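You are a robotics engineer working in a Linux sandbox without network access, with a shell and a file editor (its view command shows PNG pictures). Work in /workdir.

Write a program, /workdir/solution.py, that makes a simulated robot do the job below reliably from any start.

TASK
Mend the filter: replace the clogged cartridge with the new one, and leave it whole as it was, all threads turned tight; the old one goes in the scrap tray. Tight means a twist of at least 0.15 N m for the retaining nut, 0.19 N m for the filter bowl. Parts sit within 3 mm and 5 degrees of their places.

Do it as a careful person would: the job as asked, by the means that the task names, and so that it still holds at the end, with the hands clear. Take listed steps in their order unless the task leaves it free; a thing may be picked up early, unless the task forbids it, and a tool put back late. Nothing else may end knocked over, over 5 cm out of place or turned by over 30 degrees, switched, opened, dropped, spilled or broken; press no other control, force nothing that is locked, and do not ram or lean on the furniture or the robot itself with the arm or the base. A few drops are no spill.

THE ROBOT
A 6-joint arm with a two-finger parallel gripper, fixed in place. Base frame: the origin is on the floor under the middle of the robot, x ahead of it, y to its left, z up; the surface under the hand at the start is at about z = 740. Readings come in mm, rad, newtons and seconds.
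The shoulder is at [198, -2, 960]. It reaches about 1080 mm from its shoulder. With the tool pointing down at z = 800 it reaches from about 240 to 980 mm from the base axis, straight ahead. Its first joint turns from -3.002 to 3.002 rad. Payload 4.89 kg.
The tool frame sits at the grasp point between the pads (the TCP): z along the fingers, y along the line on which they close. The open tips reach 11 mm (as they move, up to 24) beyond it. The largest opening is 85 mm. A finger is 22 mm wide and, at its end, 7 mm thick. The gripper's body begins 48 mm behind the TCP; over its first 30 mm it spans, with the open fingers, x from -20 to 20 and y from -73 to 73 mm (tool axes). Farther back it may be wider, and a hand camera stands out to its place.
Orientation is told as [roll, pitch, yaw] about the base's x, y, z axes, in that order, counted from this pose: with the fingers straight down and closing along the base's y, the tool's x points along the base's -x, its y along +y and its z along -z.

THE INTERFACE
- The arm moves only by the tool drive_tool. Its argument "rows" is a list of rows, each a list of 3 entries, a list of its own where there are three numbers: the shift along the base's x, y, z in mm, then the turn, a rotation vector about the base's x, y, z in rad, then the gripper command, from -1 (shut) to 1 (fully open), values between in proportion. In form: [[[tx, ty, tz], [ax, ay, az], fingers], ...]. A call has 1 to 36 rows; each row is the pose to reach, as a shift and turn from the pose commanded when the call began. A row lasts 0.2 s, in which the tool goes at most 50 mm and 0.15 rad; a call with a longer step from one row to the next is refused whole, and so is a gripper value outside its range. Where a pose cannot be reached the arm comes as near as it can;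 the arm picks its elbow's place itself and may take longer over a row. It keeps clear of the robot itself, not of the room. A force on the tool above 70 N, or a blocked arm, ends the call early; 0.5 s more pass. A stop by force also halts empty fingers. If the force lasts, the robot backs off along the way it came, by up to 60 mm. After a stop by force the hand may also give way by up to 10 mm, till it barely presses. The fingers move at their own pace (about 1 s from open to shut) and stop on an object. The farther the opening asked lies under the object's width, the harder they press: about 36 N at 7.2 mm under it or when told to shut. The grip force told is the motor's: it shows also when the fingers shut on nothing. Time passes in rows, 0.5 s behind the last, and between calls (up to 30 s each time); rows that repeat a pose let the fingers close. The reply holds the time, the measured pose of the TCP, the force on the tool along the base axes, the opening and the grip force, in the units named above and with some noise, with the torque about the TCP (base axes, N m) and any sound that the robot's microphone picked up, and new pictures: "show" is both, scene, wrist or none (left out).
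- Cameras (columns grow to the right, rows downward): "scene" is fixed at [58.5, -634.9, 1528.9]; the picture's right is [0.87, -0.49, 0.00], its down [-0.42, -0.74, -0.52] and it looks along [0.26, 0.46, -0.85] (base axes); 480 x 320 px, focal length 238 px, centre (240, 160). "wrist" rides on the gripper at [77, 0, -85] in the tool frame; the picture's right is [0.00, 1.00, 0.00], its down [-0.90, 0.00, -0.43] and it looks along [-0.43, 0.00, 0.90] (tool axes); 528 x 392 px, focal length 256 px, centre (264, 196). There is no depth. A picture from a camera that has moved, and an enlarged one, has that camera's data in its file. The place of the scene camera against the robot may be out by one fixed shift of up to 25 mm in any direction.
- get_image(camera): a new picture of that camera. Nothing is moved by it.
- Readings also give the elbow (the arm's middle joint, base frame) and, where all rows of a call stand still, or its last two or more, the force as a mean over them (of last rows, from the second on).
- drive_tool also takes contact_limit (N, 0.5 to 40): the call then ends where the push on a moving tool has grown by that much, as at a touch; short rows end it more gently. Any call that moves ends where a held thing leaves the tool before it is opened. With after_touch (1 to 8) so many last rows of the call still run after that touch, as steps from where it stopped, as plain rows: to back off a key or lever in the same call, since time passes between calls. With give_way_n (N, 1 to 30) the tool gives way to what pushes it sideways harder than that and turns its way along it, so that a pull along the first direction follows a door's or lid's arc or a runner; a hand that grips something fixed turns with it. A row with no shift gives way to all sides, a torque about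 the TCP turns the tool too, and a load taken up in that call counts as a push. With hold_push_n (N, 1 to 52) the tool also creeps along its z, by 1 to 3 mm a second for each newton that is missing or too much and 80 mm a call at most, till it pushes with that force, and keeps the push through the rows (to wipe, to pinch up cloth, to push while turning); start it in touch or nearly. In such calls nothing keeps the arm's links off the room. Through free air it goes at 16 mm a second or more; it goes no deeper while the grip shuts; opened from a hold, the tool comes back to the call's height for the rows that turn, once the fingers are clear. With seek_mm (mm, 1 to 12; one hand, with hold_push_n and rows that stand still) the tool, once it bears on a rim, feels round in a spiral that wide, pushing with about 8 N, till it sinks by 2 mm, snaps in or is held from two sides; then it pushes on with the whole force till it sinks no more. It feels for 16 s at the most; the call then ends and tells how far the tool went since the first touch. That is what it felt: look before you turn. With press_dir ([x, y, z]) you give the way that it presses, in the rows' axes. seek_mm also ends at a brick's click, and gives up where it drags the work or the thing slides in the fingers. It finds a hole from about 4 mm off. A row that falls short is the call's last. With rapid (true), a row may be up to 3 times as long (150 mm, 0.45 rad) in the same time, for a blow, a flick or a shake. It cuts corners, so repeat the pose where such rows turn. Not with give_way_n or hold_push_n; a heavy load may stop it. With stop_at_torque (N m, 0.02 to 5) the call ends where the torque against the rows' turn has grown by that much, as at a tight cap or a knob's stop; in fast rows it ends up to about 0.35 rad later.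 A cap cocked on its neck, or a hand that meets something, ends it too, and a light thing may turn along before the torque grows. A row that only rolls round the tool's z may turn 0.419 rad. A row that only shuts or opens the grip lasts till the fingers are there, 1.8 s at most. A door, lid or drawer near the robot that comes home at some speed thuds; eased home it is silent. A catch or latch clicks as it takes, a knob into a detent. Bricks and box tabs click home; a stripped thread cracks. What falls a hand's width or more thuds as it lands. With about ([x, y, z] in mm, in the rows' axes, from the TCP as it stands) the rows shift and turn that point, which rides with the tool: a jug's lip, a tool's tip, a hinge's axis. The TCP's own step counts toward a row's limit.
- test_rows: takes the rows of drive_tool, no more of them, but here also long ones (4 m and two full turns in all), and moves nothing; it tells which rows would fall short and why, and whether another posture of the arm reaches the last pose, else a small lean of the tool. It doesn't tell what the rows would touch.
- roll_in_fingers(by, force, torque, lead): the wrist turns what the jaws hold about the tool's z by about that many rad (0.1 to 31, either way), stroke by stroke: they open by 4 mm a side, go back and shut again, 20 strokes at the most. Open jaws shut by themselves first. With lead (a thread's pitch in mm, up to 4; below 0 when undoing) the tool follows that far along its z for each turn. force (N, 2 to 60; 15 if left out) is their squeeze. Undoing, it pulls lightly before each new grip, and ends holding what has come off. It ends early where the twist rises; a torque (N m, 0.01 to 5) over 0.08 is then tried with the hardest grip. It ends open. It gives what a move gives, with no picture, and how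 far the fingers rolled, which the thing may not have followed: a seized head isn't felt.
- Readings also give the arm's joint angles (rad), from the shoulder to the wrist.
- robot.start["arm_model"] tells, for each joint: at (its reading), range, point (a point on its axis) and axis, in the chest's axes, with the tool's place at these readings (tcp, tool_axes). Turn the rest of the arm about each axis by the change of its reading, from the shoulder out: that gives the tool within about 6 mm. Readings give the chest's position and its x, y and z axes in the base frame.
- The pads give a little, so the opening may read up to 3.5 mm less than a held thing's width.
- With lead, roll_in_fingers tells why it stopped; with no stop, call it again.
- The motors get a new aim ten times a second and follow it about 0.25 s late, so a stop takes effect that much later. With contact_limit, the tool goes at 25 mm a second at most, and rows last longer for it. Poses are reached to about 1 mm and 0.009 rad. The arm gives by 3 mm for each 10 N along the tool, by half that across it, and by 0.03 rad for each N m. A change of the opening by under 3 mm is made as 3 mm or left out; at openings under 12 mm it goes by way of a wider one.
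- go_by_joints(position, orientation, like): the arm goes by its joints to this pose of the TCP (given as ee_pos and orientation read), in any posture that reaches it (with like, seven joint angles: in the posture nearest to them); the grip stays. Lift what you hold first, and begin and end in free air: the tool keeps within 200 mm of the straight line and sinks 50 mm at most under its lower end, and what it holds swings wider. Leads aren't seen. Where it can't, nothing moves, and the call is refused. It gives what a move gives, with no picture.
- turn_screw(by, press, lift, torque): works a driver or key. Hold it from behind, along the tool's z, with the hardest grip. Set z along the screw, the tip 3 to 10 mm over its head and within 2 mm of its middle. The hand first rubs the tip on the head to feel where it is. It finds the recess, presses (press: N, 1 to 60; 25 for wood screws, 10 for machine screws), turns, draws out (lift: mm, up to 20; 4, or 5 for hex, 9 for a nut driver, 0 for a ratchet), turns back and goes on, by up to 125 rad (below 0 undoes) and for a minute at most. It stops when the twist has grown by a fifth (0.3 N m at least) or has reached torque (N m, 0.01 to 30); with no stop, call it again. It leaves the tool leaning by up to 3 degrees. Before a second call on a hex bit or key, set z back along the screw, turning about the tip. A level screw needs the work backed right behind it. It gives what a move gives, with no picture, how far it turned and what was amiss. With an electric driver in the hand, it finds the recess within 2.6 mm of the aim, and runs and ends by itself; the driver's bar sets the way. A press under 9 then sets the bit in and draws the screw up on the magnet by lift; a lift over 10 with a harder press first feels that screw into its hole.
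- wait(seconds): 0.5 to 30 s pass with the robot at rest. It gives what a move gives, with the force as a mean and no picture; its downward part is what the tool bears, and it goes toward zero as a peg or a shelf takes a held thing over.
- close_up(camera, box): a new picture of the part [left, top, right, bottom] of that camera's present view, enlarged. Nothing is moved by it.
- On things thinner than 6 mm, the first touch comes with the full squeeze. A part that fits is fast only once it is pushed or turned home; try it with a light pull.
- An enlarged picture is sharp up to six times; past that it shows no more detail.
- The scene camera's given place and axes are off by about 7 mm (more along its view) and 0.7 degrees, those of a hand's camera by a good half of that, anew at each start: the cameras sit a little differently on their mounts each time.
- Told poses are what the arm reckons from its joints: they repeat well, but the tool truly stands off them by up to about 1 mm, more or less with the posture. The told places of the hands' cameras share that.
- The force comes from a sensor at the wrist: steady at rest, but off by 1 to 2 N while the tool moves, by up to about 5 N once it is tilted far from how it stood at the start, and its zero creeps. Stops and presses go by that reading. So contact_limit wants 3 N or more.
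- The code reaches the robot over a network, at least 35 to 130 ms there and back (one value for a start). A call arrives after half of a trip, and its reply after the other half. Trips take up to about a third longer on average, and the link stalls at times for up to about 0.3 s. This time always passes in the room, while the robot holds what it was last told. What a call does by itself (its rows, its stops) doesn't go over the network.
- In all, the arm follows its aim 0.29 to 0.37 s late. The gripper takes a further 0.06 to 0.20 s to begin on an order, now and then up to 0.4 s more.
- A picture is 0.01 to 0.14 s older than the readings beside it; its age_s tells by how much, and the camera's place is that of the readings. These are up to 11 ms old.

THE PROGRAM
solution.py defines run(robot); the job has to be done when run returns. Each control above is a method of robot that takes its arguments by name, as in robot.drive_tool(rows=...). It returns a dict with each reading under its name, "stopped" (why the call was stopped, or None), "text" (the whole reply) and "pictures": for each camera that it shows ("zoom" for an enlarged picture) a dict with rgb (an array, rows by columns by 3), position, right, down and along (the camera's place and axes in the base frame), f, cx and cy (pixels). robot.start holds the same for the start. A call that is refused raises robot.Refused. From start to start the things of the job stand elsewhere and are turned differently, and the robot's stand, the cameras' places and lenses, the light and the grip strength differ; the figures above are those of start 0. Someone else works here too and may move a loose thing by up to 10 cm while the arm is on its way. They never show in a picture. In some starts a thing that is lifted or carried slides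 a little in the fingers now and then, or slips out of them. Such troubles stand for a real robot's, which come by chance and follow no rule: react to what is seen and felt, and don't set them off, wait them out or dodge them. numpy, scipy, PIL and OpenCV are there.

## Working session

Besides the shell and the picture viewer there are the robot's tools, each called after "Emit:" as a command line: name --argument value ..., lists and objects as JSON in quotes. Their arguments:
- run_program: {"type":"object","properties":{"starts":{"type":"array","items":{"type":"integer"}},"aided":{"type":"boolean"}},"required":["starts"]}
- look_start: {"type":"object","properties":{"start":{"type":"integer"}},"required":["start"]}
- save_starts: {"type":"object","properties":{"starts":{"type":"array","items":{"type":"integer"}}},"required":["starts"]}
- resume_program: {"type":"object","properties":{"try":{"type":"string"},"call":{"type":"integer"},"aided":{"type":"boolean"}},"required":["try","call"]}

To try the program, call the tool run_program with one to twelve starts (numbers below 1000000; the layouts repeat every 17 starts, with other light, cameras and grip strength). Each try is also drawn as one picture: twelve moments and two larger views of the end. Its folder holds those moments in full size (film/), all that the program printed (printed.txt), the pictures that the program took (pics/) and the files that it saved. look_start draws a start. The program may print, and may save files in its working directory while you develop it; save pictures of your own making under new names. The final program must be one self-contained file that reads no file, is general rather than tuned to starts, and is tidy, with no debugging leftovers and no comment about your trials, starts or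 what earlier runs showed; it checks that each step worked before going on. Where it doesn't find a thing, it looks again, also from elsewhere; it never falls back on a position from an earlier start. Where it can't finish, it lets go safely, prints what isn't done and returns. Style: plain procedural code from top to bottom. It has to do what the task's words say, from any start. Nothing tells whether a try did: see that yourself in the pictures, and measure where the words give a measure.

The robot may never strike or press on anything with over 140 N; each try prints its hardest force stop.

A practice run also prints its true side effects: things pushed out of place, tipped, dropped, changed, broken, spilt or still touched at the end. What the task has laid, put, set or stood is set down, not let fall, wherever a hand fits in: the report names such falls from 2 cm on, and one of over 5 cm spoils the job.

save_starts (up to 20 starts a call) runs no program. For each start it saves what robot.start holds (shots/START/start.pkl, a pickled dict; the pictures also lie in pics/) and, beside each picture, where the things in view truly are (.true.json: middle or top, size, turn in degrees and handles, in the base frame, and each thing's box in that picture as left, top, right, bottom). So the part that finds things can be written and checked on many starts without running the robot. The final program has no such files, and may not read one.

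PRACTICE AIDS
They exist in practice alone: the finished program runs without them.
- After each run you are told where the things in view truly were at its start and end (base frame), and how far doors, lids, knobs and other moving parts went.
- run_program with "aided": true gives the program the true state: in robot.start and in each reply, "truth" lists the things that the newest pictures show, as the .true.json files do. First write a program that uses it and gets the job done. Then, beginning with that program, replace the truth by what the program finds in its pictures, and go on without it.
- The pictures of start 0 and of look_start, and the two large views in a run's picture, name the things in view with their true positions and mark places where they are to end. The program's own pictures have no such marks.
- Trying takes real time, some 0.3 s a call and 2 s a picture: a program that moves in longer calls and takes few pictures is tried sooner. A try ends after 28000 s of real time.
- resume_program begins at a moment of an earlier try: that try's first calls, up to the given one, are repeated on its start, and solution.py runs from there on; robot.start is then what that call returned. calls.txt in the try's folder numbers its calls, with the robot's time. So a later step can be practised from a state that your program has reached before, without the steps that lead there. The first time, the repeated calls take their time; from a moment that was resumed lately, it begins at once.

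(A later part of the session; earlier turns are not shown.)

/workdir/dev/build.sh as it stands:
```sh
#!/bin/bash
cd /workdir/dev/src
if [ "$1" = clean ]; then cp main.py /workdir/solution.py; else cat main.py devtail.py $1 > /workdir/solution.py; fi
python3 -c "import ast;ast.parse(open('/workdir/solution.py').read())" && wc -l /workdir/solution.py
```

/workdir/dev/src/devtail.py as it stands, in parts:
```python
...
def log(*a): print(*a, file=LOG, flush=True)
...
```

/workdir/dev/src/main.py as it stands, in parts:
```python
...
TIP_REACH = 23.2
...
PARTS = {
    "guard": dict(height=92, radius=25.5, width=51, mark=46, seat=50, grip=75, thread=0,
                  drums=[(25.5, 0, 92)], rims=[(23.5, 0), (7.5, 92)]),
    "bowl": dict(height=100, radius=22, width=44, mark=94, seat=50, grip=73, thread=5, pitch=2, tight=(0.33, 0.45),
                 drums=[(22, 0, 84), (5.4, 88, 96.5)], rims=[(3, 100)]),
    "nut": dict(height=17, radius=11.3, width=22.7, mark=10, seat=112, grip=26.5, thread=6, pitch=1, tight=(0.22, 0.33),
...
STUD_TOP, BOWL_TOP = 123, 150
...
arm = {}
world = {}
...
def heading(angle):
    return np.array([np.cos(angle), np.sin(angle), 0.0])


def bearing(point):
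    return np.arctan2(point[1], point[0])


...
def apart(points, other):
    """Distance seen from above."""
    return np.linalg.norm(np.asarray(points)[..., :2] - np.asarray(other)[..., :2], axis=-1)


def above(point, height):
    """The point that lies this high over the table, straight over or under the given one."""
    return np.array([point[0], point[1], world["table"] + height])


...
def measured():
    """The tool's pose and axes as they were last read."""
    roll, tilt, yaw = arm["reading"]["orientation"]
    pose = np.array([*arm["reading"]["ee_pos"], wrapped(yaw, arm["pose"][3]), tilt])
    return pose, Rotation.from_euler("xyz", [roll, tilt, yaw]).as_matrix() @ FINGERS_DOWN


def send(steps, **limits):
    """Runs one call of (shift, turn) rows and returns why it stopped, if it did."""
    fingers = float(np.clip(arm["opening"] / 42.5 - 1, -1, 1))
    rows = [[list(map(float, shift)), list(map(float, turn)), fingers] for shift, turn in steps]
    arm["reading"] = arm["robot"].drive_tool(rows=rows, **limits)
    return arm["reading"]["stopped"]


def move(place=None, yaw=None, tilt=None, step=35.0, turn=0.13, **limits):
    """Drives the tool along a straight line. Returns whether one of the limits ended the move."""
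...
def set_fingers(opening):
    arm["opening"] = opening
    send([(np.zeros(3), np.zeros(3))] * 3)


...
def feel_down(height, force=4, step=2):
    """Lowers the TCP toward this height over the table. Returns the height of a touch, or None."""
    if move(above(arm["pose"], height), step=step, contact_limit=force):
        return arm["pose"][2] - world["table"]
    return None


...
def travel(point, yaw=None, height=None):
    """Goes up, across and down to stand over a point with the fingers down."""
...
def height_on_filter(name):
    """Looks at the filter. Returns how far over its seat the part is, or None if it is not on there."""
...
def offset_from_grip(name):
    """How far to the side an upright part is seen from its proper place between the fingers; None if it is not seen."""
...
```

View /workdir/runs/016_start1/film.png

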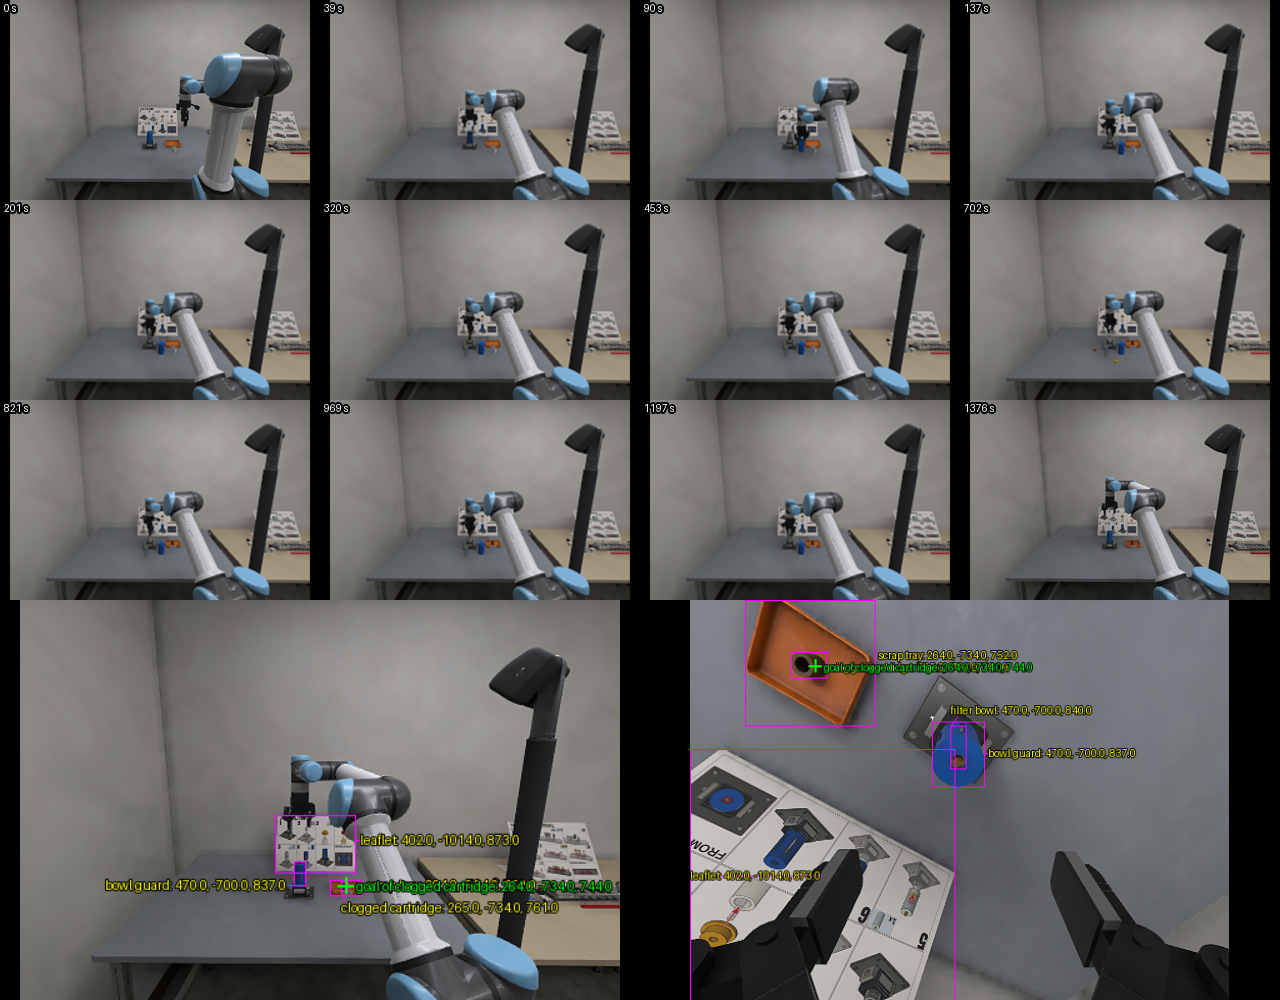

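```bash
cd /workdir; awk '($1>=250 && $1<=270) || ($1>=374 && $1<=403) || ($1>=498 && $1<=524)' runs/016_start1/log.txt | sed 's/  */ /g' | cut -c1-190
```

```text
 250 drive n3 t537.8 p[469.3, -699.6, 883.1] o[0.002, 0.0, -2.329] F[0.7, 0.9, 0.2] Tz-0.03 w34.8 g0.2 
 251 drive n3 t539.5 p[469.5, -699.8, 883.1] o[0.002, 0.0, -2.327] F[1.6, 0.1, 0.0] Tz-0.01 w22.9 g27.2 
 252 drive n23 t544.8 p[469.6, -699.8, 883.5] o[0.004, -0.005, 0.372] F[0.3, 0.4, 0.6] Tz-0.02 w22.9 g26.5 
 253 drive n3 t546.2 p[469.6, -699.8, 883.6] o[0.004, -0.005, 0.372] F[0.1, 0.1, -4.7] Tz-0.03 w22.9 g27.0 
 254 drive n3 t547.5 p[469.6, -699.8, 883.5] o[0.004, -0.005, 0.372] F[0.1, 0.9, 0.5] Tz-0.02 w22.9 g26.6 
 255 drive n3 t549.0 p[469.6, -699.8, 883.6] o[0.004, -0.005, 0.372] F[0.3, 0.0, 0.6] Tz-0.02 w34.8 g0.1 
 256 drive n23 t554.4 p[469.3, -699.8, 883.6] o[0.0, -0.003, -2.323] F[0.9, 0.6, 0.3] Tz-0.02 w34.8 g0.1 
 257 drive n3 t555.8 p[470.5, -700.0, 883.7] o[0.0, -0.003, -2.332] F[0.6, 0.1, 0.0] Tz-0.01 w34.8 g0.1 
 258 drive n3 t557.1 p[470.5, -700.1, 883.9] o[0.002, 0.005, -2.332] F[0.9, 0.3, 0.3] Tz0.0 w34.8 g0.1 
 259 drive n3 t558.4 p[469.3, -699.2, 884.1] o[-0.003, 0.0, -2.325] F[0.6, 0.5, 0.7] Tz-0.03 w34.8 g0.0 
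 260 drive n3 t559.8 p[470.4, -700.0, 884.0] o[0.0, -0.004, -2.332] F[0.4, 0.5, 0.6] Tz-0.04 w34.8 g0.1 
 261 drive n3 t561.5 p[469.9, -699.8, 883.0] o[0.0, -0.006, -2.332] F[-1.3, 2.0, 0.6] Tz-0.05 w22.3 g26.9 
 262 drive n23 t566.9 p[470.1, -700.1, 883.9] o[0.002, 0.002, 0.37] F[-0.6, -0.2, -0.1] Tz-0.04 w22.3 g26.7 
 263 drive n3 t568.2 p[470.2, -700.1, 885.7] o[0.002, 0.0, 0.368] F[0.6, 0.2, 0.0] Tz-0.04 w22.3 g26.8 
 264 drive n3 t569.6 p[470.1, -700.0, 887.6] o[0.002, 0.0, 0.368] F[0.8, 0.0, 0.0] Tz-0.04 w22.3 g27.4 
 265 drive n7 t571.7 p[470.2, -699.9, 908.6] o[0.002, 0.0, 0.368] F[0.6, 0.0, -0.4] Tz-0.03 w22.3 g27.2 
 266 drive n15 t575.6 p[590.4, -620.4, 909.1] o[0.004, 0.003, -1.208] F[0.3, 0.6, -0.2] Tz-0.03 w22.3 g27.0 
 267 drive n24 t582.0 p[590.6, -620.6, 778.0] o[0.0, -0.002, -1.215] F[0.6, 0.3, 0.9] Tz-0.01 w22.3 g26.9 {'contact_limit': 4} 
 268 drive n16 t584.5 p[590.6, -620.8, 765.4] o[0.0, -0.002, -1.213] F[1.0, 0.0, 1.0] Tz-0.04 w22.3 g27.0 {'contact_limit': 4} stopped in row 10: the force on the tool changed by as much as 
 269 drive n3 t586.2 p[590.6, -620.8, 765.4] o[0.0, -0.002, -1.213] F[1.0, 0.1, 1.0] Tz-0.03 w38.3 g0.1 
 269 TRUTH retaining nut [591.0, -621.0, 748.0] yaw 92.0 tilt 0
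 270 drive n7 t588.4 p[590.1, -619.9, 908.7] o[0.0, -0.002, -1.213] F[1.0, 0.0, 0.2] Tz-0.02 w38.3 g0.2 
 374 close_up [217, 126, 309, 194]
 375 drive n6 t771.9 p[591.7, -621.7, 908.2] o[-0.004, -0.003, -1.215] F[0.9, 0.5, 0.7] Tz-0.04 w40.9 g0.1 
 376 drive n24 t778.4 p[591.9, -622.0, 765.7] o[-0.004, -0.003, -1.213] F[0.4, 0.2, 0.5] Tz-0.04 w40.9 g0.2 {'contact_limit': 4} 
 377 drive n2 t779.6 p[591.9, -622.0, 766.0] o[-0.004, -0.003, -1.215] F[0.2, 0.2, 0.8] Tz-0.04 w40.9 g0.1 {'contact_limit': 4} 
 378 close_up [196, 205, 326, 302]
 379 drive n3 t781.2 p[591.1, -620.0, 766.1] o[-0.004, -0.003, -1.215] F[0.4, 0.0, 0.9] Tz-0.04 w40.9 g0.1 
 380 drive n3 t783.1 p[591.1, -620.0, 766.1] o[-0.004, -0.003, -1.215] F[0.1, -0.3, 0.9] Tz-0.04 w22.3 g27.0 
 380 TRUTH retaining nut [592.0, -621.0, 749.0] yaw 92.0 tilt 0
 381 drive n12 t786.3 p[591.1, -620.2, 908.7] o[-0.004, -0.003, -1.215] F[0.3, 0.4, -0.2] Tz-0.04 w22.3 g26.8 
 382 drive n8 t788.6 p[469.8, -700.7, 908.7] o[0.0, -0.002, -0.983] F[1.0, 0.5, 0.0] Tz-0.04 w22.3 g27.2 
 383 drive n3 t790.0 p[470.1, -700.7, 893.0] o[0.0, -0.002, -0.983] F[0.5, 0.4, 0.8] Tz-0.02 w22.3 g26.7 
 384 drive n3 t791.3 p[470.1, -699.6, 892.9] o[0.0, -0.002, -0.983] F[0.7, 0.3, 0.2] Tz-0.02 w22.3 g26.2 
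 385 drive n3 t792.7 p[470.1, -699.7, 892.9] o[0.0, -0.002, -0.974] F[0.7, 0.4, 0.5] Tz-0.01 w22.3 g26.8 
 386 close_up [196, 205, 326, 302]
 387 drive n3 t794.3 p[470.1, -699.7, 892.9] o[0.0, -0.002, -0.974] F[1.1, 0.3, 0.6] Tz-0.01 w22.3 g26.7 {'contact_limit': 6} 
 388 drive n10 t796.3 p[469.6, -699.5, 883.9] o[0.0, -0.002, -0.974] F[0.3, -0.7, 1.3] Tz-0.01 w22.3 g26.0 {'contact_limit': 6} stopped in row 7: the force on the tool changed by as much as 
 389 drive n3 t798.0 p[470.4, -699.7, 883.7] o[0.0, -0.002, -0.974] F[0.5, -0.1, 1.3] Tz-0.03 w34.5 g0.1 
 390 drive n13 t801.3 p[470.3, -699.8, 883.9] o[0.0, 0.002, 0.373] F[0.5, 0.1, 0.6] Tz-0.03 w34.5 g0.1 
 391 drive n3 t803.1 p[470.3, -699.7, 883.9] o[0.0, 0.002, 0.373] F[0.5, 0.5, 0.5] Tz-0.04 w22.9 g26.9 
 392 drive n3 t804.4 p[470.3, -699.7, 883.9] o[0.0, 0.002, 0.373] F[0.3, 0.7, 0.7] Tz-0.05 w22.9 g26.4 
 393 drive n23 t809.8 p[469.2, -700.3, 883.5] o[-0.003, -0.002, -2.325] F[-1.5, 0.0, 0.5] Tz-0.05 w22.9 g26.8 {'stop_at_torque': 0.22} 
 394 drive n3 t811.5 p[470.2, -699.9, 883.4] o[0.004, 0.005, -2.326] F[0.7, -0.2, 0.5] Tz-0.02 w34.8 g0.2 
 395 drive n23 t816.9 p[470.1, -700.3, 883.8] o[0.003, 0.002, 0.374] F[0.6, 0.0, 0.8] Tz-0.05 w34.8 g0.0 
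 396 drive n3 t818.2 p[470.3, -699.5, 883.9] o[0.003, 0.002, 0.374] F[0.3, -0.2, 0.3] Tz-0.05 w34.8 g0.0 
 397 drive n3 t819.5 p[470.1, -700.3, 883.6] o[-0.009, -0.002, 0.373] F[0.9, -0.3, 0.1] Tz-0.03 w34.8 g0.1 
 398 drive n3 t821.0 p[470.3, -699.3, 883.5] o[0.003, 0.002, 0.365] F[0.4, -0.3, -0.2] Tz-0.03 w34.8 g0.0 
 399 drive n3 t822.3 p[470.2, -700.3, 883.5] o[0.004, 0.002, 0.374] F[0.4, 0.6, 0.3] Tz-0.02 w34.8 g0.1 
 400 drive n3 t824.0 p[470.1, -699.8, 884.5] o[-0.002, -0.005, 0.374] F[-0.7, 3.1, 1.2] Tz-0.02 w22.3 g26.5 
 401 drive n3 t825.4 p[470.1, -699.8, 884.5] o[-0.004, -0.007, 0.373] F[0.3, 1.2, 3.0] Tz0.0 w22.3 g27.0 
 402 drive n23 t830.7 p[469.6, -700.3, 884.0] o[-0.003, -0.005, -2.334] F[1.2, -0.8, 3.2] Tz0.01 w22.3 g26.5 {'stop_at_torque': 0.22} 
 403 drive n3 t832.5 p[469.3, -700.3, 883.3] o[0.001, 0.002, -2.325] F[0.6, 0.2, -0.2] Tz-0.04 w34.5 g0.1 
 498 drive n24 t1067.3 p[469.9, -700.3, 878.0] o[0.0, -0.001, -0.81] F[0.0, 0.6, 0.5] Tz0.0 w22.3 g26.3 {'stop_at_torque': 0.22} 
 499 drive n24 t1072.9 p[469.7, -700.4, 877.7] o[-0.004, -0.005, -1.99] F[-1.7, -3.2, 0.5] Tz0.01 w22.3 g27.3 {'stop_at_torque': 0.22} 
 500 drive n9 t1075.8 p[469.6, -700.1, 877.8] o[-0.005, -0.007, -2.327] F[-2.8, -2.4, 0.5] Tz0.02 w22.3 g26.7 {'stop_at_torque': 0.22} 
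 501 drive n3 t1077.5 p[470.5, -700.0, 877.5] o[0.0, -0.002, -2.333] F[0.4, -0.2, 0.4] Tz-0.01 w34.5 g0.0 
 502 drive n23 t1082.9 p[470.4, -700.1, 877.6] o[0.0, -0.002, 0.37] F[0.0, -0.3, 0.0] Tz-0.02 w34.5 g0.0 
 503 drive n3 t1084.2 p[469.4, -700.1, 878.7] o[0.0, -0.002, 0.37] F[0.2, -0.4, -0.2] Tz-0.03 w34.5 g0.3 
 504 drive n3 t1085.6 p[470.4, -698.9, 878.4] o[0.0, -0.002, 0.37] F[0.5, 0.0, -0.2] Tz-0.03 w34.5 g0.0 
 505 drive n3 t1086.9 p[470.6, -700.0, 877.3] o[0.002, 0.007, 0.37] F[0.3, 0.1, 0.4] Tz-0.04 w34.5 g0.1 
 506 drive n3 t1088.3 p[469.8, -700.0, 878.7] o[-0.002, -0.002, 0.37] F[0.4, 0.5, 0.4] Tz-0.02 w34.5 g0.1 
 507 drive n3 t1090.0 p[469.8, -699.8, 878.6] o[0.0, -0.002, 0.37] F[0.4, 1.5, 0.1] Tz-0.03 w22.3 g26.6 
 508 drive n3 t1091.3 p[469.8, -699.8, 878.6] o[0.0, -0.002, 0.37] F[0.6, 0.5, 0.0] Tz-0.02 w22.3 g26.7 
 509 drive n24 t1093.2 p[469.8, -699.7, 878.6] o[-0.002, 0.0, 0.222] F[0.5, 0.2, -0.1] Tz-0.19 w22.3 g26.8 {'stop_at_torque': 0.22} stopped in row 4: the torque grew by the amount asked; the
 510 drive n3 t1095.0 p[469.8, -699.7, 878.6] o[0.0, 0.0, 0.232] F[0.6, 0.6, 0.2] Tz-0.02 w34.5 g0.0 
 511 drive n4 t1096.5 p[469.8, -699.8, 878.6] o[0.0, 0.0, 0.379] F[0.2, 0.4, -0.3] Tz-0.04 w34.5 g0.1 
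 512 drive n3 t1097.8 p[470.1, -699.9, 878.0] o[0.0, 0.0, 0.377] F[0.7, 0.4, -0.1] Tz-0.03 w34.5 g0.0 
 513 drive n3 t1099.8 p[470.0, -699.7, 878.1] o[0.002, 0.0, 0.377] F[0.1, 0.9, 0.0] Tz-0.03 w22.9 g26.5 
 514 drive n3 t1101.2 p[470.0, -699.7, 878.1] o[0.0, 0.0, 0.377] F[0.7, 1.4, 2.4] Tz-0.03 w22.9 g27.0 
 515 drive n24 t1103.1 p[470.0, -699.7, 877.6] o[0.0, 0.0, 0.224] F[1.6, -1.2, 0.5] Tz-0.2 w22.0 g26.8 {'stop_at_torque': 0.22} stopped in row 4: the torque grew by the amount asked; the com
 516 drive n3 t1104.8 p[470.0, -699.7, 877.6] o[0.0, 0.0, 0.233] F[0.3, 0.2, 0.7] Tz-0.01 w35.1 g0.1 
 517 drive n4 t1106.4 p[470.0, -699.8, 878.2] o[0.0, 0.0, 0.381] F[0.5, 0.4, 0.6] Tz-0.02 w35.1 g0.0 
 518 drive n3 t1107.7 p[470.0, -699.8, 878.2] o[0.0, 0.0, 0.37] F[0.5, 0.7, 0.7] Tz-0.02 w35.1 g0.1 
 519 drive n3 t1109.5 p[470.0, -699.7, 878.2] o[0.0, 0.0, 0.37] F[0.5, 0.7, 0.6] Tz-0.03 w22.9 g26.4 
 520 drive n3 t1110.8 p[470.0, -699.7, 878.2] o[0.002, 0.0, 0.37] F[0.6, 1.8, 1.6] Tz-0.05 w22.9 g26.8 
 521 drive n24 t1115.4 p[470.1, -699.8, 877.7] o[0.0, 0.001, 0.045] F[0.5, 0.0, 0.5] Tz-0.29 w22.0 g26.7 {'stop_at_torque': 0.33} stopped in row 10: the torque grew by the amount asked; the 
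 522 drive n3 t1116.9 p[470.1, -699.8, 877.7] o[0.002, 0.002, 0.054] F[0.5, -0.1, 0.6] Tz-0.05 w35.1 g0.1 
 523 drive n4 t1118.5 p[470.4, -699.9, 918.5] o[0.0, 0.002, 0.054] F[0.1, 0.2, -0.2] Tz-0.04 w85.3 g0.1 
 524 drive n10 t1121.2 p[470.3, -700.0, 918.4] o[-0.002, 0.002, -0.965] F[0.2, -0.2, 0.1] Tz-0.02 w85.3 g0.1 
```

```bash
cd /workdir/dev; cat > src/x_capture.py <<'E'

def settle(): pass
_put_on = put_on
def put_on(name):
    part = PARTS[name]
    rest = part["seat"] + part["thread"] + part["grip"]
    travel(world["filter"])
    high = (BOWL_TOP if name == "guard" else STUD_TOP + 6 * (name == "bowl")) + 4 + part["grip"]
    move(above(world["filter"], high))
    off = offset_from_grip(name)
    out = f'{name} inhand {off[:2] if off is not None else None}:'
    a = bearing(world["filter"])
    for d, ang in ((1, 0), (1.5, 1.57), (2, 3.14), (3, -1.57), (4, 0)):
        move(above(world["filter"] + d * heading(a + ang), high))
        m = apart(measured()[0], world["filter"])
        t = feel_down(rest - 5, force=6, step=3)
        out += f' {m:.1f}:{-99 if t is None else t - rest:.1f}'
        if t is not None and t - rest > 3 and d >= 2:
            s = send([(np.zeros(3), np.zeros(3))] * 3, hold_push_n=8, seek_mm=5)
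            arm["pose"], arm["axes"] = measured()
            log(arm['reading']['text'][:400])
            out += f'(seek {arm["pose"][2] - world["table"] - rest:.1f} xy {apart(arm["pose"], world["filter"]):.1f})'
        move(above(arm["pose"], high), step=5)
    print(out, 'after', offset_from_grip(name))
    _put_on(name)
    if name == 'guard':
        print(height_on_filter(name))
        travel(world["filter"]); set_fingers(30)
        for f in (4, 12, 25, 4):
            print(f, feel_down(150, force=f, step=1) - TIP_REACH - 142, end=' ')
            move(above(arm["pose"], 172))
E
./build.sh x_capture.py
```

```text
1024 /workdir/solution.py
```

Emit:
run_program --starts '[1,2]' --aided true

```text
start 1: the program ran to its end; ended at 1376 s after 639 calls; force stops 1, the hardest at 76 N; side effects: none; picture: runs/017_start1/film.png
truly, at the start (base frame, mm): cartridge middle [257.0, -619.0, 757.0], turned 70.0 degrees; filter bowl middle [470.0, -700.0, 840.0], turned 180.0 degrees; bowl guard middle [470.0, -700.0, 836.0], turned -180.0 degrees; scrap tray top [264.0, -734.0, 744.0], turned -178.0 degrees
truly, at the end (base frame, mm): cartridge middle [470.0, -700.0, 824.0], turned 80.0 degrees; baffle middle [471.0, -700.0, 846.0], turned 169.0 degrees; retaining nut middle [591.0, -621.0, 748.0], turned 97.0 degrees; filter bowl middle [491.0, -560.0, 790.0], turned -41.0 degrees; bowl guard middle [370.0, -600.0, 786.0], turned 178.0 degrees; clogged cartridge middle [265.0, -735.0, 761.0], turned 166.0 degrees; scrap tray top [264.0, -734.0, 744.0], turned -178.0 degrees; scrap tray middle [264.0, -734.0, 752.0], turned -178.0 degrees; leaflet middle [402.0, -1014.0, 873.0], turned -180.0 degrees
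new cartridge inhand [-0.05  0.69]: 1.3:2.2 1.5:2.4 2.0:1.9 3.6:4.3(seek -0.1 xy 0.4) 4.2:5.2(seek -0.0 xy 0.7) after [ 0.08  0.95 -0.  ]
Trying again: the new cartridge is not on its seat.
Trying again: the arm was stopped (stopped in row 8: the force on the tool passed its limit at 76 N (the readings are from after the stop); the commanded pose is now the measured one).
baffle inhand [ 2.79 -2.71]: 1.2:21.6 2.9:21.4 3.2:-0.4 3.1:21.4(seek -0.3 xy 4.0) 4.5:21.3(seek -0.3 xy 3.4) after [ 2.63 -3.21  0.  ]
Trying again: the baffle did not go onto the filter.
baffle inhand [0.63 0.05]: 1.3:21.0 2.1:21.5 1.8:20.4(seek -0.3 xy 0.7) 2.5:21.3(seek -0.5 xy 0.7) 4.6:21.3(seek -0.7 xy 0.4) after [ 1.6  -0.97 -0.  ]
Trying again: the baffle did not go onto the filter.
baffle inhand [ 1.27 -0.77]: 1.4:22.0 1.7:21.2 2.2:-0.0 2.3:22.0(seek -0.0 xy 1.7) 4.5:21.8(seek -0.2 xy 1.4) after [ 1.05 -0.74  0.  ]
Trying again: the baffle did not go onto the filter.
baffle inhand [ 0.72 -0.25]: 1.1:22.5 1.7:22.3 1.9:0.4 2.7:22.2(seek 0.3 xy 1.2) 3.6:22.1(seek 0.3 xy 0.6) after [ 0.97 -0.2   0.  ]
Trying again: the baffle did not go onto the filter.
baffle inhand [0.5  0.17]: 1.3:22.0 1.9:22.3 1.7:22.2(seek 0.4 xy 0.8) 2.7:22.2(seek 0.1 xy 0.7) 4.2:22.4(seek 0.1 xy 0.6) after [0.52 0.24 0.  ]
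Trying again: the baffle did not go onto the filter.
baffle inhand [ 0.6  -0.36]: 1.5:22.2 1.2:21.0 1.2:0.2 2.8:22.0(seek 0.1 xy 0.7) 4.5:22.0(seek -0.0 xy 0.0) after [ 0.56  0.18 -0.  ]
Trying again: the baffle is not on its seat.
Stopped because the baffle is nowhere to be seen. Not done: fitting the baffle, fitting the nut, fitting the bowl, fitting the guard.
calls 639 cpu 36

start 2: the program ran to its end; ended at 141 s after 73 calls; force stops 1, the hardest at 75 N; side effects: none; picture: runs/017_start2/film.png
truly, at the start (base frame, mm): cartridge middle [389.0, -553.0, 757.0], turned 143.0 degrees; filter bowl middle [470.0, -700.0, 840.0], turned 180.0 degrees; bowl guard middle [470.0, -700.0, 836.0], turned 180.0 degrees; scrap tray top [223.0, -675.0, 744.0], turned -147.0 degrees
truly, at the end (base frame, mm): cartridge middle [389.0, -553.0, 757.0], turned 143.0 degrees; baffle middle [470.0, -700.0, 846.0], turned -180.0 degrees; retaining nut middle [470.0, -700.0, 860.0], turned -180.0 degrees; filter bowl middle [470.0, -700.0, 841.0], turned 31.0 degrees; bowl guard middle [471.0, -559.0, 786.0], turned -174.0 degrees; clogged cartridge middle [470.0, -700.0, 824.0], turned 180.0 degrees; scrap tray top [223.0, -675.0, 744.0], turned -147.0 degrees; leaflet middle [399.0, -995.0, 873.0], turned 178.0 degrees; scrap tray middle [223.0, -675.0, 752.0], turned -147.0 degrees
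Stopped because the arm was stopped (stopped in row 7: the force on the tool passed its limit at 75 N (the readings are from after the stop); the commanded pose is now the measured one). Not done: taking off the bowl, taking off the nut, taking off the baffle, taking off the old cartridge, fitting the new cartridge, fitting the baffle, fitting the nut, fitting the bowl, fitting the guard.
calls 73 cpu 8
```

```bash
cd /workdir; tail -42 runs/017_start2/log.txt | sed 's/  */ /g' | cut -c1-170; echo ======; grep -n "76 N" runs/017_start1/log.txt | head -2 | cut -c1-30; n=$(grep -n "passed its" runs/017_start1/log.txt | head -1 | cut -d: -f1); sed -n "$((n-42)),$((n+12))p" runs/017_start1/log.txt | sed 's/  */ /g' | cut -c1-170
```

```text
 < shows_colour True
 < height_on_filter 0.10
 > take_off bowl 0.10
 54 drive n3 t94.8 p[464.6, -690.6, 940.2] o[0.0, -0.009, -0.983] F[-0.2, 0.6, 0.4] Tz-0.02 w58.4 g0.1 
 55 drive n3 t96.2 p[464.6, -690.4, 930.2] o[0.0, -0.009, -0.983] F[-0.3, 0.7, 0.8] Tz-0.01 w58.4 g0.0 
 56 drive n16 t100.1 p[464.7, -690.9, 863.1] o[0.0, -0.009, -0.983] F[-0.7, 0.2, 0.8] Tz-0.02 w58.4 g0.0 {'contact_limit': 4} 
 > unscrew bowl 0.10
 > stroke bowl 0.10 1
 57 drive n13 t103.4 p[467.8, -690.3, 863.4] o[0.002, -0.002, -2.32] F[8.0, -2.0, 0.7] Tz0.18 w59.5 g4.2 
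 58 drive n3 t105.5 p[473.4, -695.7, 866.2] o[0.016, -0.004, -2.321] F[24.5, -21.5, 0.3] Tz0.28 w43.9 g31.1 
 59 drive n23 t110.8 p[466.0, -701.1, 866.7] o[-0.016, -0.016, 0.36] F[8.6, -35.3, 0.4] Tz-0.22 w43.2 g29.5 
 59 HELD filter bowl [-3.72 0.03 2.77] tilt 0
 < stroke (2.68,False)
 60 drive n3 t112.1 p[466.1, -701.1, 866.8] o[-0.016, -0.016, 0.36] F[9.1, -36.5, -1.2] Tz-0.22 w43.2 g28.5 
 60 HELD filter bowl [-3.62 0.07 2.86] tilt 0
 61 drive n3 t113.5 p[466.2, -701.1, 866.8] o[-0.014, -0.016, 0.36] F[9.8, -38.4, -5.8] Tz-0.2 w43.2 g29.0 
 61 HELD filter bowl [-3.53 0.05 2.86] tilt 0
 62 drive n3 t114.8 p[466.2, -701.0, 866.8] o[-0.016, -0.016, 0.36] F[8.5, -34.1, 0.5] Tz-0.2 w43.2 g28.2 
 62 HELD filter bowl [-3.5 0.01 2.86] tilt 0
 63 drive n3 t117.4 p[466.3, -701.3, 866.8] o[-0.014, -0.016, 0.358] F[-0.6, 0.1, 0.7] Tz-0.02 w56.4 g0.1 
 > stroke bowl 0.95 1
 64 drive n23 t122.7 p[467.9, -691.1, 863.5] o[0.007, -0.002, -2.325] F[8.4, -4.7, -2.4] Tz0.11 w58.0 g4.4 
 64 TRUTH filter bowl [470.0, -700.0, 840.0] yaw -125.0 tilt 0
 65 drive n3 t124.6 p[473.4, -695.6, 866.1] o[0.012, 0.0, -2.323] F[24.7, -21.0, 1.2] Tz0.13 w43.2 g30.2 
 66 drive n23 t130.1 p[464.4, -701.5, 866.5] o[-0.016, -0.012, 0.354] F[4.1, -36.5, 0.8] Tz-0.28 w43.2 g30.6 
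 66 HELD filter bowl [-5.47 -0.13 2.57] tilt 0
 < stroke (2.68,False)
 67 drive n3 t131.4 p[464.5, -701.5, 866.6] o[-0.014, -0.011, 0.354] F[5.5, -35.8, -1.2] Tz-0.26 w43.2 g30.3 
 67 HELD filter bowl [-5.4 -0.14 2.67] tilt 0
 68 drive n3 t132.7 p[464.6, -701.5, 866.7] o[-0.013, -0.009, 0.354] F[6.0, -36.3, -4.5] Tz-0.26 w43.2 g30.7 
 68 HELD filter bowl [-5.35 -0.13 2.75] tilt 0
 69 drive n24 t134.6 p[465.6, -701.3, 872.0] o[-0.004, 0.005, 0.349] F[0.6, -6.8, -3.1] Tz-0.02 w43.2 g30.1 stopped in row 7: the force on the tool passed its limit at 75
 69 HELD filter bowl [-4.73 -0.16 7.98] tilt 0
 ! take_off Trouble('the arm was stopped (stopped in row 7: the force on the tool passed its limit at 75 N (the readings are from after the stop); the commanded pose is n
 ! strip Trouble('the arm was stopped (stopped in row 7: the force on the tool passed its limit at 75 N (the readings are from after the stop); the commanded pose is now 
 > withdraw 
 70 drive n24 t135.3 p[465.6, -701.4, 872.0] o[-0.003, 0.005, 0.348] F[0.8, -3.5, -0.3] Tz-0.01 w43.2 g30.2 {'contact_limit': 4} stopped in row 1: the force on the tool c
 70 HELD filter bowl [-4.77 -0.09 7.98] tilt 0
 < feel_down 131.60
 71 drive n3 t137.0 p[465.5, -700.1, 871.9] o[-0.003, 0.005, 0.354] F[-0.4, -0.3, 0.7] Tz-0.02 w59.1 g0.0 
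 72 drive n8 t139.4 p[465.2, -700.1, 1050.5] o[-0.007, 0.005, 0.356] F[-1.0, 0.5, 0.2] Tz-0.01 w59.1 g0.0 
 73 drive n3 t141.1 p[465.2, -700.2, 1050.5] o[-0.005, 0.005, 0.354] F[-1.2, 0.4, 0.1] Tz-0.01 w85.2 g0.1 
======
623: 313       drive n9 t722.5
624:         ! examine Trouble
 < fit new cartridge (0.35,[ 456.67 -721.22 753.3 ],[ 0.98 -0.18 0. ])
 < fit new cartridge (0.46,[ 456.76 -710.62 753.3 ],[ 1. -0.1 0. ])
 < fit new cartridge (0.33,[ 453.95 -721.3 753.3 ],[1. 0.05 0. ])
 < fit new cartridge (0.44,[ 459.7 -713.56 753.3 ],[0.83 0.56 0. ])
 < fit new cartridge (0.39,[ 469.88 -720.32 753.3 ],[0. 1. 0.])
 < fit new cartridge (0.46,[ 483.12 -710.8 753.3 ],[-0.99 -0.11 0. ])
 < fit new cartridge (0.28,[ 489.85 -730.23 753.3 ],[-0.99 0.15 0. ])
 < fit new cartridge (0.49,[ 490.39 -716.92 753.3 ],[-0.98 0.18 0. ])
 < fit new cartridge (0.36,[ 490.3 -717.81 753.3 ],[-0.97 -0.25 0. ])
 < fit new cartridge (0.38,[ 473.03 -686.16 753.3 ],[-0.09 -1. 0. ])
 < fit new cartridge (0.38,[ 465.29 -686.84 753.3 ],[ 0.14 -0.99 0. ])
 < fit new cartridge (0.42,[ 449.5 -716.58 753.3 ],[0.99 0.16 0. ])
 < examine False
 295 drive n8 t695.5 p[512.8, -726.1, 1056.1] o[0.0, -0.005, -0.955] F[1.0, 0.5, -0.1] Tz-0.02 w84.7 g0.0 
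 296 drive n10 t698.3 p[462.8, -437.2, 1056.3] o[0.004, -0.007, -0.759] F[0.7, -0.2, 0.4] Tz-0.02 w84.7 g0.0 
 297 get_image 
 > examine new cartridge [ 261.23 -684.97 753.3 ]
 298 drive n10 t701.2 p[260.0, -683.6, 1056.5] o[0.0, -0.005, -1.208] F[0.8, 0.2, 0.3] Tz-0.03 w84.7 g0.1 
 299 drive n8 t703.5 p[260.2, -683.9, 865.3] o[0.0, -0.005, -1.208] F[0.8, -0.4, 0.6] Tz0.0 w84.7 g0.1 
 300 get_image 
 < examine False
 > examine new cartridge [ 202.28 -690.29 753.3 ]
 301 drive n4 t705.2 p[201.7, -688.4, 865.6] o[-0.002, -0.005, -1.286] F[0.8, 0.5, 0.5] Tz-0.03 w84.7 g0.0 
 302 get_image 
 < examine False
 > examine new cartridge [ 292.55 -793.59 753.3 ]
 303 drive n6 t707.2 p[291.9, -792.1, 865.3] o[0.002, -0.009, -1.22] F[-0.2, 0.4, 0.2] Tz-0.02 w84.7 g0.1 
 304 get_image 
 < examine False
 305 drive n8 t709.7 p[291.9, -792.1, 1055.7] o[0.002, -0.009, -1.22] F[0.7, -0.1, 0.2] Tz-0.04 w84.7 g0.0 
 306 drive n8 t712.0 p[230.3, -593.4, 1056.0] o[0.0, -0.005, -1.203] F[0.7, -0.6, 0.1] Tz-0.04 w84.7 g0.0 
 307 get_image 
 > examine new cartridge [ 211.32 -788.5 753.3 ]
 308 drive n7 t714.3 p[210.3, -786.7, 1056.0] o[-0.005, -0.007, -1.305] F[0.5, 0.1, 0.7] Tz-0.03 w84.7 g0.2 
 309 drive n8 t716.6 p[210.2, -787.2, 865.2] o[-0.005, -0.009, -1.305] F[0.6, 0.8, 0.9] Tz-0.03 w84.7 g0.1 
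 310 get_image 
 < examine False
 > examine new cartridge [ 409.39 -469.51 753.3 ]
 311 drive n12 t719.9 p[409.0, -468.2, 865.5] o[-0.002, -0.008, -0.853] F[0.3, -0.3, 0.6] Tz0.0 w84.7 g0.1 
 312 get_image 
 < examine False
 > examine new cartridge [ 521.41 -720.58 753.3 ]
 313 drive n9 t722.5 p[493.7, -666.4, 863.4] o[-0.012, 0.035, -0.967] F[-1.7, 4.0, 2.1] Tz-0.19 w86.1 g0.7 stopped in row 8: the force on the tool passed its limit at 76 
 ! examine Trouble('the arm was stopped (stopped in row 8: the force on the tool passed its limit at 76 N (the readings are from after the stop); the commanded pose is no
 ! find Trouble('the arm was stopped (stopped in row 8: the force on the tool passed its limit at 76 N (the readings are from after the stop); the commanded pose is now t
 ! build Trouble('the arm was stopped (stopped in row 8: the force on the tool passed its limit at 76 N (the readings are from after the stop); the commanded pose is now 
 314 drive n4 t724.2 p[493.2, -664.3, 908.6] o[0.005, 0.037, -0.948] F[0.2, -0.3, -0.1] Tz-0.03 w84.7 g0.0 
 > build new cartridge
 > height_on_filter new cartridge
 315 drive n4 t725.8 p[469.7, -697.3, 908.8] o[0.009, 0.004, -0.963] F[0.4, 0.3, 0.2] Tz-0.02 w84.7 g0.1 
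 316 close_up [195, 149, 324, 245]
 < fit new cartridge (0.69,[ 470.08 -699.8 806.6 ],[0. 0. 1.])
 < fit new cartridge (0.69,[ 470.08 -699.8 806.6 ],[0. 0. 1.])
 < shows_colour True
 < height_on_filter -0.40
```

```bash
cd /workdir; awk '($1>=24 && $1<=54)' runs/017_start2/log.txt | sed 's/  */ /g' | cut -c1-190; echo; n=$(grep -n "> put_on new" runs/017_start1/log.txt | head -1 | cut -d: -f1); sed -n "$((n-8)),$((n+75))p" runs/017_start1/log.txt | sed 's/  */ /g' | grep -v "^\(ft_\|grip_\|grasp\|joint\|elbow\|chest\|time\|force\|orient\)" | cut -c1-170
```

```text
 24 close_up [221, 167, 435, 326]
 25 drive n4 t37.7 p[464.7, -690.2, 940.2] o[0.0, -0.007, -0.99] F[-0.9, 0.7, 1.2] Tz-0.03 w85.2 g0.1 
 26 drive n3 t39.9 p[464.6, -690.3, 940.2] o[0.0, -0.007, -0.986] F[-1.2, 0.4, 1.0] Tz-0.02 w30.4 g0.1 
 27 drive n24 t44.6 p[464.5, -690.1, 905.6] o[0.0, -0.007, -0.986] F[-0.5, 0.2, 2.0] Tz-0.02 w30.4 g0.0 {'contact_limit': 4} stopped in row 21: the force on the tool changed by as much as wa
 28 drive n3 t45.9 p[464.5, -690.0, 930.6] o[0.0, -0.007, -0.986] F[-1.0, 0.7, 0.4] Tz-0.04 w30.4 g0.0 
 29 drive n7 t50.4 p[382.7, -549.2, 930.2] o[0.0, -0.005, -0.962] F[-1.1, -0.9, 0.8] Tz-0.01 w85.2 g0.0 
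 30 get_image 
 31 close_up [217, 127, 309, 195]
 32 drive n3 t52.1 p[382.6, -549.5, 932.2] o[0.0, -0.005, -0.962] F[-1.2, -0.3, 0.7] Tz-0.02 w85.2 g0.0 
 33 drive n7 t54.3 p[464.3, -690.0, 932.0] o[0.002, -0.009, -0.979] F[-0.9, 0.2, 0.6] Tz-0.01 w85.2 g0.0 
 34 close_up [145, 118, 369, 284]
 35 drive n3 t56.2 p[464.2, -690.0, 932.1] o[0.002, -0.009, -0.979] F[-0.9, 0.5, 0.8] Tz-0.01 w65.3 g0.1 
 36 drive n3 t57.6 p[464.8, -690.5, 930.2] o[0.002, -0.009, -0.979] F[-1.5, 0.4, 1.0] Tz0.0 w65.3 g0.1 
 37 drive n16 t61.5 p[464.6, -690.3, 865.4] o[0.002, -0.009, -0.979] F[-0.4, 0.2, 0.9] Tz0.0 w65.3 g0.1 {'contact_limit': 4} 
 38 drive n3 t63.4 p[463.8, -690.7, 865.8] o[-0.002, -0.009, -0.979] F[-2.5, -2.0, 0.8] Tz0.02 w50.4 g30.5 
 39 drive n24 t69.0 p[464.7, -689.9, 978.9] o[0.0, -0.009, -0.979] F[-0.7, 0.5, 0.0] Tz-0.03 w50.4 g30.4 ['heard: pop']
 39 HELD bowl guard [-10.8 0.15 1. ] tilt 0
 40 drive n1 t69.9 p[464.4, -690.1, 979.6] o[0.0, -0.009, -0.979] F[-0.4, 0.5, -0.1] Tz-0.03 w50.4 g30.5 
 40 HELD bowl guard [-10.8 0.51 0.7 ] tilt 0
 41 drive n8 t72.3 p[464.3, -550.3, 978.8] o[-0.001, -0.009, -0.871] F[-1.4, -0.9, 0.5] Tz0.0 w50.4 g30.6 
 41 HELD bowl guard [-10.7 -0.45 0.9 ] tilt 0
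 42 drive n24 t78.7 p[464.3, -550.4, 839.1] o[-0.001, -0.009, -0.871] F[-0.9, 0.0, 0.4] Tz-0.03 w50.4 g30.0 {'contact_limit': 4} 
 42 HELD bowl guard [-10.62 -0.38 1.2 ] tilt 0
 43 drive n4 t80.3 p[464.2, -550.6, 827.7] o[-0.001, -0.009, -0.871] F[-0.3, 0.4, -0.2] Tz-0.02 w50.4 g30.7 {'contact_limit': 4} 
 43 HELD bowl guard [-10.54 -0.18 0.8 ] tilt 0
 44 drive n16 t82.7 p[464.4, -550.6, 815.8] o[-0.001, -0.009, -0.871] F[-0.9, 0.3, 0.9] Tz0.01 w50.4 g30.3 {'contact_limit': 4} stopped in row 9: the force on the tool changed by as much as 
 44 HELD bowl guard [-10.41 -0.33 0.9 ] tilt 0
 45 drive n3 t84.5 p[464.4, -550.6, 815.9] o[-0.001, -0.009, -0.871] F[-1.3, 0.0, 0.3] Tz0.0 w66.4 g0.1 
 46 drive n6 t86.4 p[464.2, -550.5, 930.1] o[-0.001, -0.009, -0.871] F[-1.3, 0.3, 0.3] Tz-0.02 w66.4 g0.1 
 47 drive n3 t87.7 p[464.5, -550.4, 932.0] o[-0.001, -0.009, -0.871] F[-0.5, 1.0, -0.5] Tz-0.01 w85.2 g0.1 
 48 drive n3 t89.1 p[464.5, -550.4, 932.0] o[-0.001, -0.009, -0.871] F[-0.6, 0.8, -0.2] Tz-0.01 w85.2 g0.0 
 49 get_image 
 50 close_up [173, 117, 345, 244]
 51 drive n3 t90.9 p[464.3, -550.6, 940.2] o[-0.001, -0.009, -0.871] F[-0.9, 0.7, -0.1] Tz-0.02 w85.2 g0.1 
 52 drive n6 t92.9 p[464.5, -690.7, 940.2] o[0.0, -0.009, -0.983] F[-0.2, 0.6, 0.4] Tz-0.02 w85.2 g0.1 
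 53 close_up [150, 118, 365, 278]
 54 drive n3 t94.8 p[464.6, -690.6, 940.2] o[0.0, -0.009, -0.983] F[-0.2, 0.6, 0.4] Tz-0.02 w58.4 g0.1 

the tool went since the first touch: [-1.9, 2.
 269 drive n15 t659.1 p[470.5, -700.3, 904.9] o[-0.004, 0.003, -0.976] F[0.0, 0.4, -0.7] Tz-0.04 w26.1 g26.8 
 > offset_from_grip new cartridge
 270 close_up [180, 192, 341, 312]
 < fit new cartridge (0.70,[ 470.39 -699.34 866.9 ],[ 0. -0. 1.])
 < shows_colour True
 < offset_from_grip [ 0.08 0.95 -0. ]
 > put_on new cartridge
 271 drive n4 t661.0 p[470.3, -700.2, 920.2] o[-0.004, 0.003, -0.976] F[0.5, 0.3, -0.1] Tz-0.01 w26.1 g26.4 
 272 drive n3 t662.4 p[470.3, -700.2, 920.2] o[-0.004, 0.003, -0.976] F[0.4, 0.4, -0.2] Tz-0.01 w26.1 g26.9 
 273 drive n3 t663.8 p[470.4, -700.1, 904.8] o[-0.004, 0.003, -0.976] F[0.5, 0.1, 0.7] Tz-0.03 w26.1 g26.8 
 > offset_from_grip new cartridge
 274 close_up [180, 192, 341, 312]
 < fit new cartridge (0.71,[ 470.33 -699.39 866.8 ],[ 0. -0. 1.])
 < shows_colour True
 < offset_from_grip [ 0.12 0.7 -0. ]
 275 drive n16 t668.0 p[470.2, -699.6, 852.8] o[-0.004, 0.003, -0.976] F[0.8, 0.0, 0.9] Tz-0.02 w26.1 g27.4 {'contact_limit': 6} 
 276 drive n10 t670.2 p[470.1, -699.7, 845.1] o[-0.004, 0.003, -0.976] F[0.6, 0.0, 1.5] Tz-0.01 w26.1 g26.5 {'contact_limit': 6} stopped in row 8: the force on the tool c
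 < feel_down 105.10
 277 drive n3 t671.9 p[470.1, -699.7, 845.1] o[-0.004, 0.003, -0.976] F[0.5, 0.3, 0.9] Tz-0.01 w38.3 g0.0 
 277 TRUTH cartridge [470.0, -700.0, 824.0] yaw 80.0 tilt 0
 > height_on_filter new cartridge
 278 drive n4 t673.5 p[470.1, -699.8, 908.9] o[-0.004, 0.003, -0.976] F[0.5, 0.5, 0.2] Tz-0.02 w84.7 g0.0 
 279 drive n3 t674.9 p[470.0, -699.8, 908.8] o[-0.004, 0.003, -0.976] F[0.7, 0.0, -0.1] Tz-0.02 w84.7 g0.1 
 280 close_up [198, 145, 327, 242]
 < fit new cartridge (0.50,[ 470.08 -699.8 806.67],[0. 0. 1.])
 < fit new cartridge (0.50,[ 470.08 -699.8 806.67],[0. 0. 1.])
 ! build Trouble('the new cartridge is not on its seat')
 > build new cartridge
 > height_on_filter new cartridge
 281 drive n3 t676.4 p[470.1, -699.8, 908.8] o[-0.004, 0.003, -0.976] F[0.5, 0.1, 0.1] Tz-0.01 w84.7 g0.1 
 282 close_up [198, 145, 327, 242]
 < fit new cartridge (0.53,[ 470.08 -699.8 806.57],[0. 0. 1.])
 < fit new cartridge (0.53,[ 470.08 -699.8 806.57],[0. 0. 1.])
 > find new cartridge
 283 drive n8 t679.0 p[470.0, -699.8, 1099.6] o[-0.002, 0.003, -0.976] F[0.5, -0.1, -0.2] Tz-0.05 w84.7 g0.1 
 284 drive n8 t681.3 p[257.2, -619.1, 1099.5] o[-0.003, 0.0, -1.173] F[1.0, 0.1, 0.3] Tz-0.01 w84.7 g0.0 
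 285 get_image 
 > examine new cartridge [ 207.6 -786.91 753.3 ]
 286 drive n7 t683.5 p[208.1, -787.5, 1099.6] o[0.0, 0.004, -1.312] F[0.6, 0.4, 0.8] Tz-0.04 w84.7 g0.0 
 287 drive n8 t685.9 p[208.1, -786.7, 908.5] o[0.0, 0.004, -1.312] F[1.0, 0.0, 0.9] Tz-0.01 w84.7 g0.0 
 288 get_image 
 < examine False
 > examine new cartridge [ 406.34 -482.64 753.3 ]
 289 drive n12 t689.1 p[406.5, -482.6, 908.7] o[-0.002, 0.002, -0.873] F[0.3, 0.0, 0.2] Tz-0.01 w84.7 g0.0 
 290 get_image 
 < examine False
 > examine new cartridge [ 513.53 -727.62 753.3 ]
 291 drive n9 t691.8 p[513.6, -727.0, 908.6] o[-0.002, 0.0, -0.954] F[0.4, 0.4, 0.2] Tz-0.04 w84.7 g0.0 
 292 get_image 
 > resting_pose view [229.66 124.33] new cartridge
 293 close_up [178, 86, 280, 162]
 < fit new cartridge (0.45,[ 469.72 -722.46 740. ],[0. 0. 1.])
 294 close_up [166, 77, 292, 171]
 < fit new cartridge (0.35,[ 456.67 -721.22 753.3 ],[ 0.98 -0.18 0. ])
 < fit new cartridge (0.46,[ 456.76 -710.62 753.3 ],[ 1. -0.1 0. ])
 < fit new cartridge (0.33,[ 453.95 -721.3 753.3 ],[1. 0.05 0. ])
 < fit new cartridge (0.44,[ 459.7 -713.56 753.3 ],[0.83 0.56 0. ])
 < fit new cartridge (0.39,[ 469.88 -720.32 753.3 ],[0. 1. 0.])
 < fit new cartridge (0.46,[ 483.12 -710.8 753.3 ],[-0.99 -0.11 0. ])
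 < fit new cartridge (0.28,[ 489.85 -730.23 753.3 ],[-0.99 0.15 0. ])
 < fit new cartridge (0.49,[ 490.39 -716.92 753.3 ],[-0.98 0.18 0. ])
 < fit new cartridge (0.36,[ 490.3 -717.81 753.3 ],[-0.97 -0.25 0. ])
 < fit new cartridge (0.38,[ 473.03 -686.16 753.3 ],[-0.09 -1. 0. ])
 < fit new cartridge (0.38,[ 465.29 -686.84 753.3 ],[ 0.14 -0.99 0. ])
 < fit new cartridge (0.42,[ 449.5 -716.58 753.3 ],[0.99 0.16 0. ])
 < examine False
 295 drive n8 t695.5 p[512.8, -726.1, 1056.1] o[0.0, -0.005, -0.955] F[1.0, 0.5, -0.1] Tz-0.02 w84.7 g0.0 
 296 drive n10 t698.3 p[462.8, -437.2, 1056.3] o[0.004, -0.007, -0.759] F[0.7, -0.2, 0.4] Tz-0.02 w84.7 g0.0 
 297 get_image 
 > examine new cartridge [ 261.23 -684.97 753.3 ]
 298 drive n10 t701.2 p[260.0, -683.6, 1056.5] o[0.0, -0.005, -1.208] F[0.8, 0.2, 0.3] Tz-0.03 w84.7 g0.1 
 299 drive n8 t703.5 p[260.2, -683.9, 865.3] o[0.0, -0.005, -1.208] F[0.8, -0.4, 0.6] Tz0.0 w84.7 g0.1 
 300 get_image 
 < examine False
 > examine new cartridge [ 202.28 -690.29 753.3 ]
 301 drive n4 t705.2 p[201.7, -688.4, 865.6] o[-0.002, -0.005, -1.286] F[0.8, 0.5, 0.5] Tz-0.03 w84.7 g0.0 
 302 get_image 
 < examine False
 > examine new cartridge [ 292.55 -793.59 753.3 ]
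 303 drive n6 t707.2 p[291.9, -792.1, 865.3] o[0.002, -0.009, -1.22] F[-0.2, 0.4, 0.2] Tz-0.02 w84.7 g0.1 
 304 get_image 
 < examine False
```

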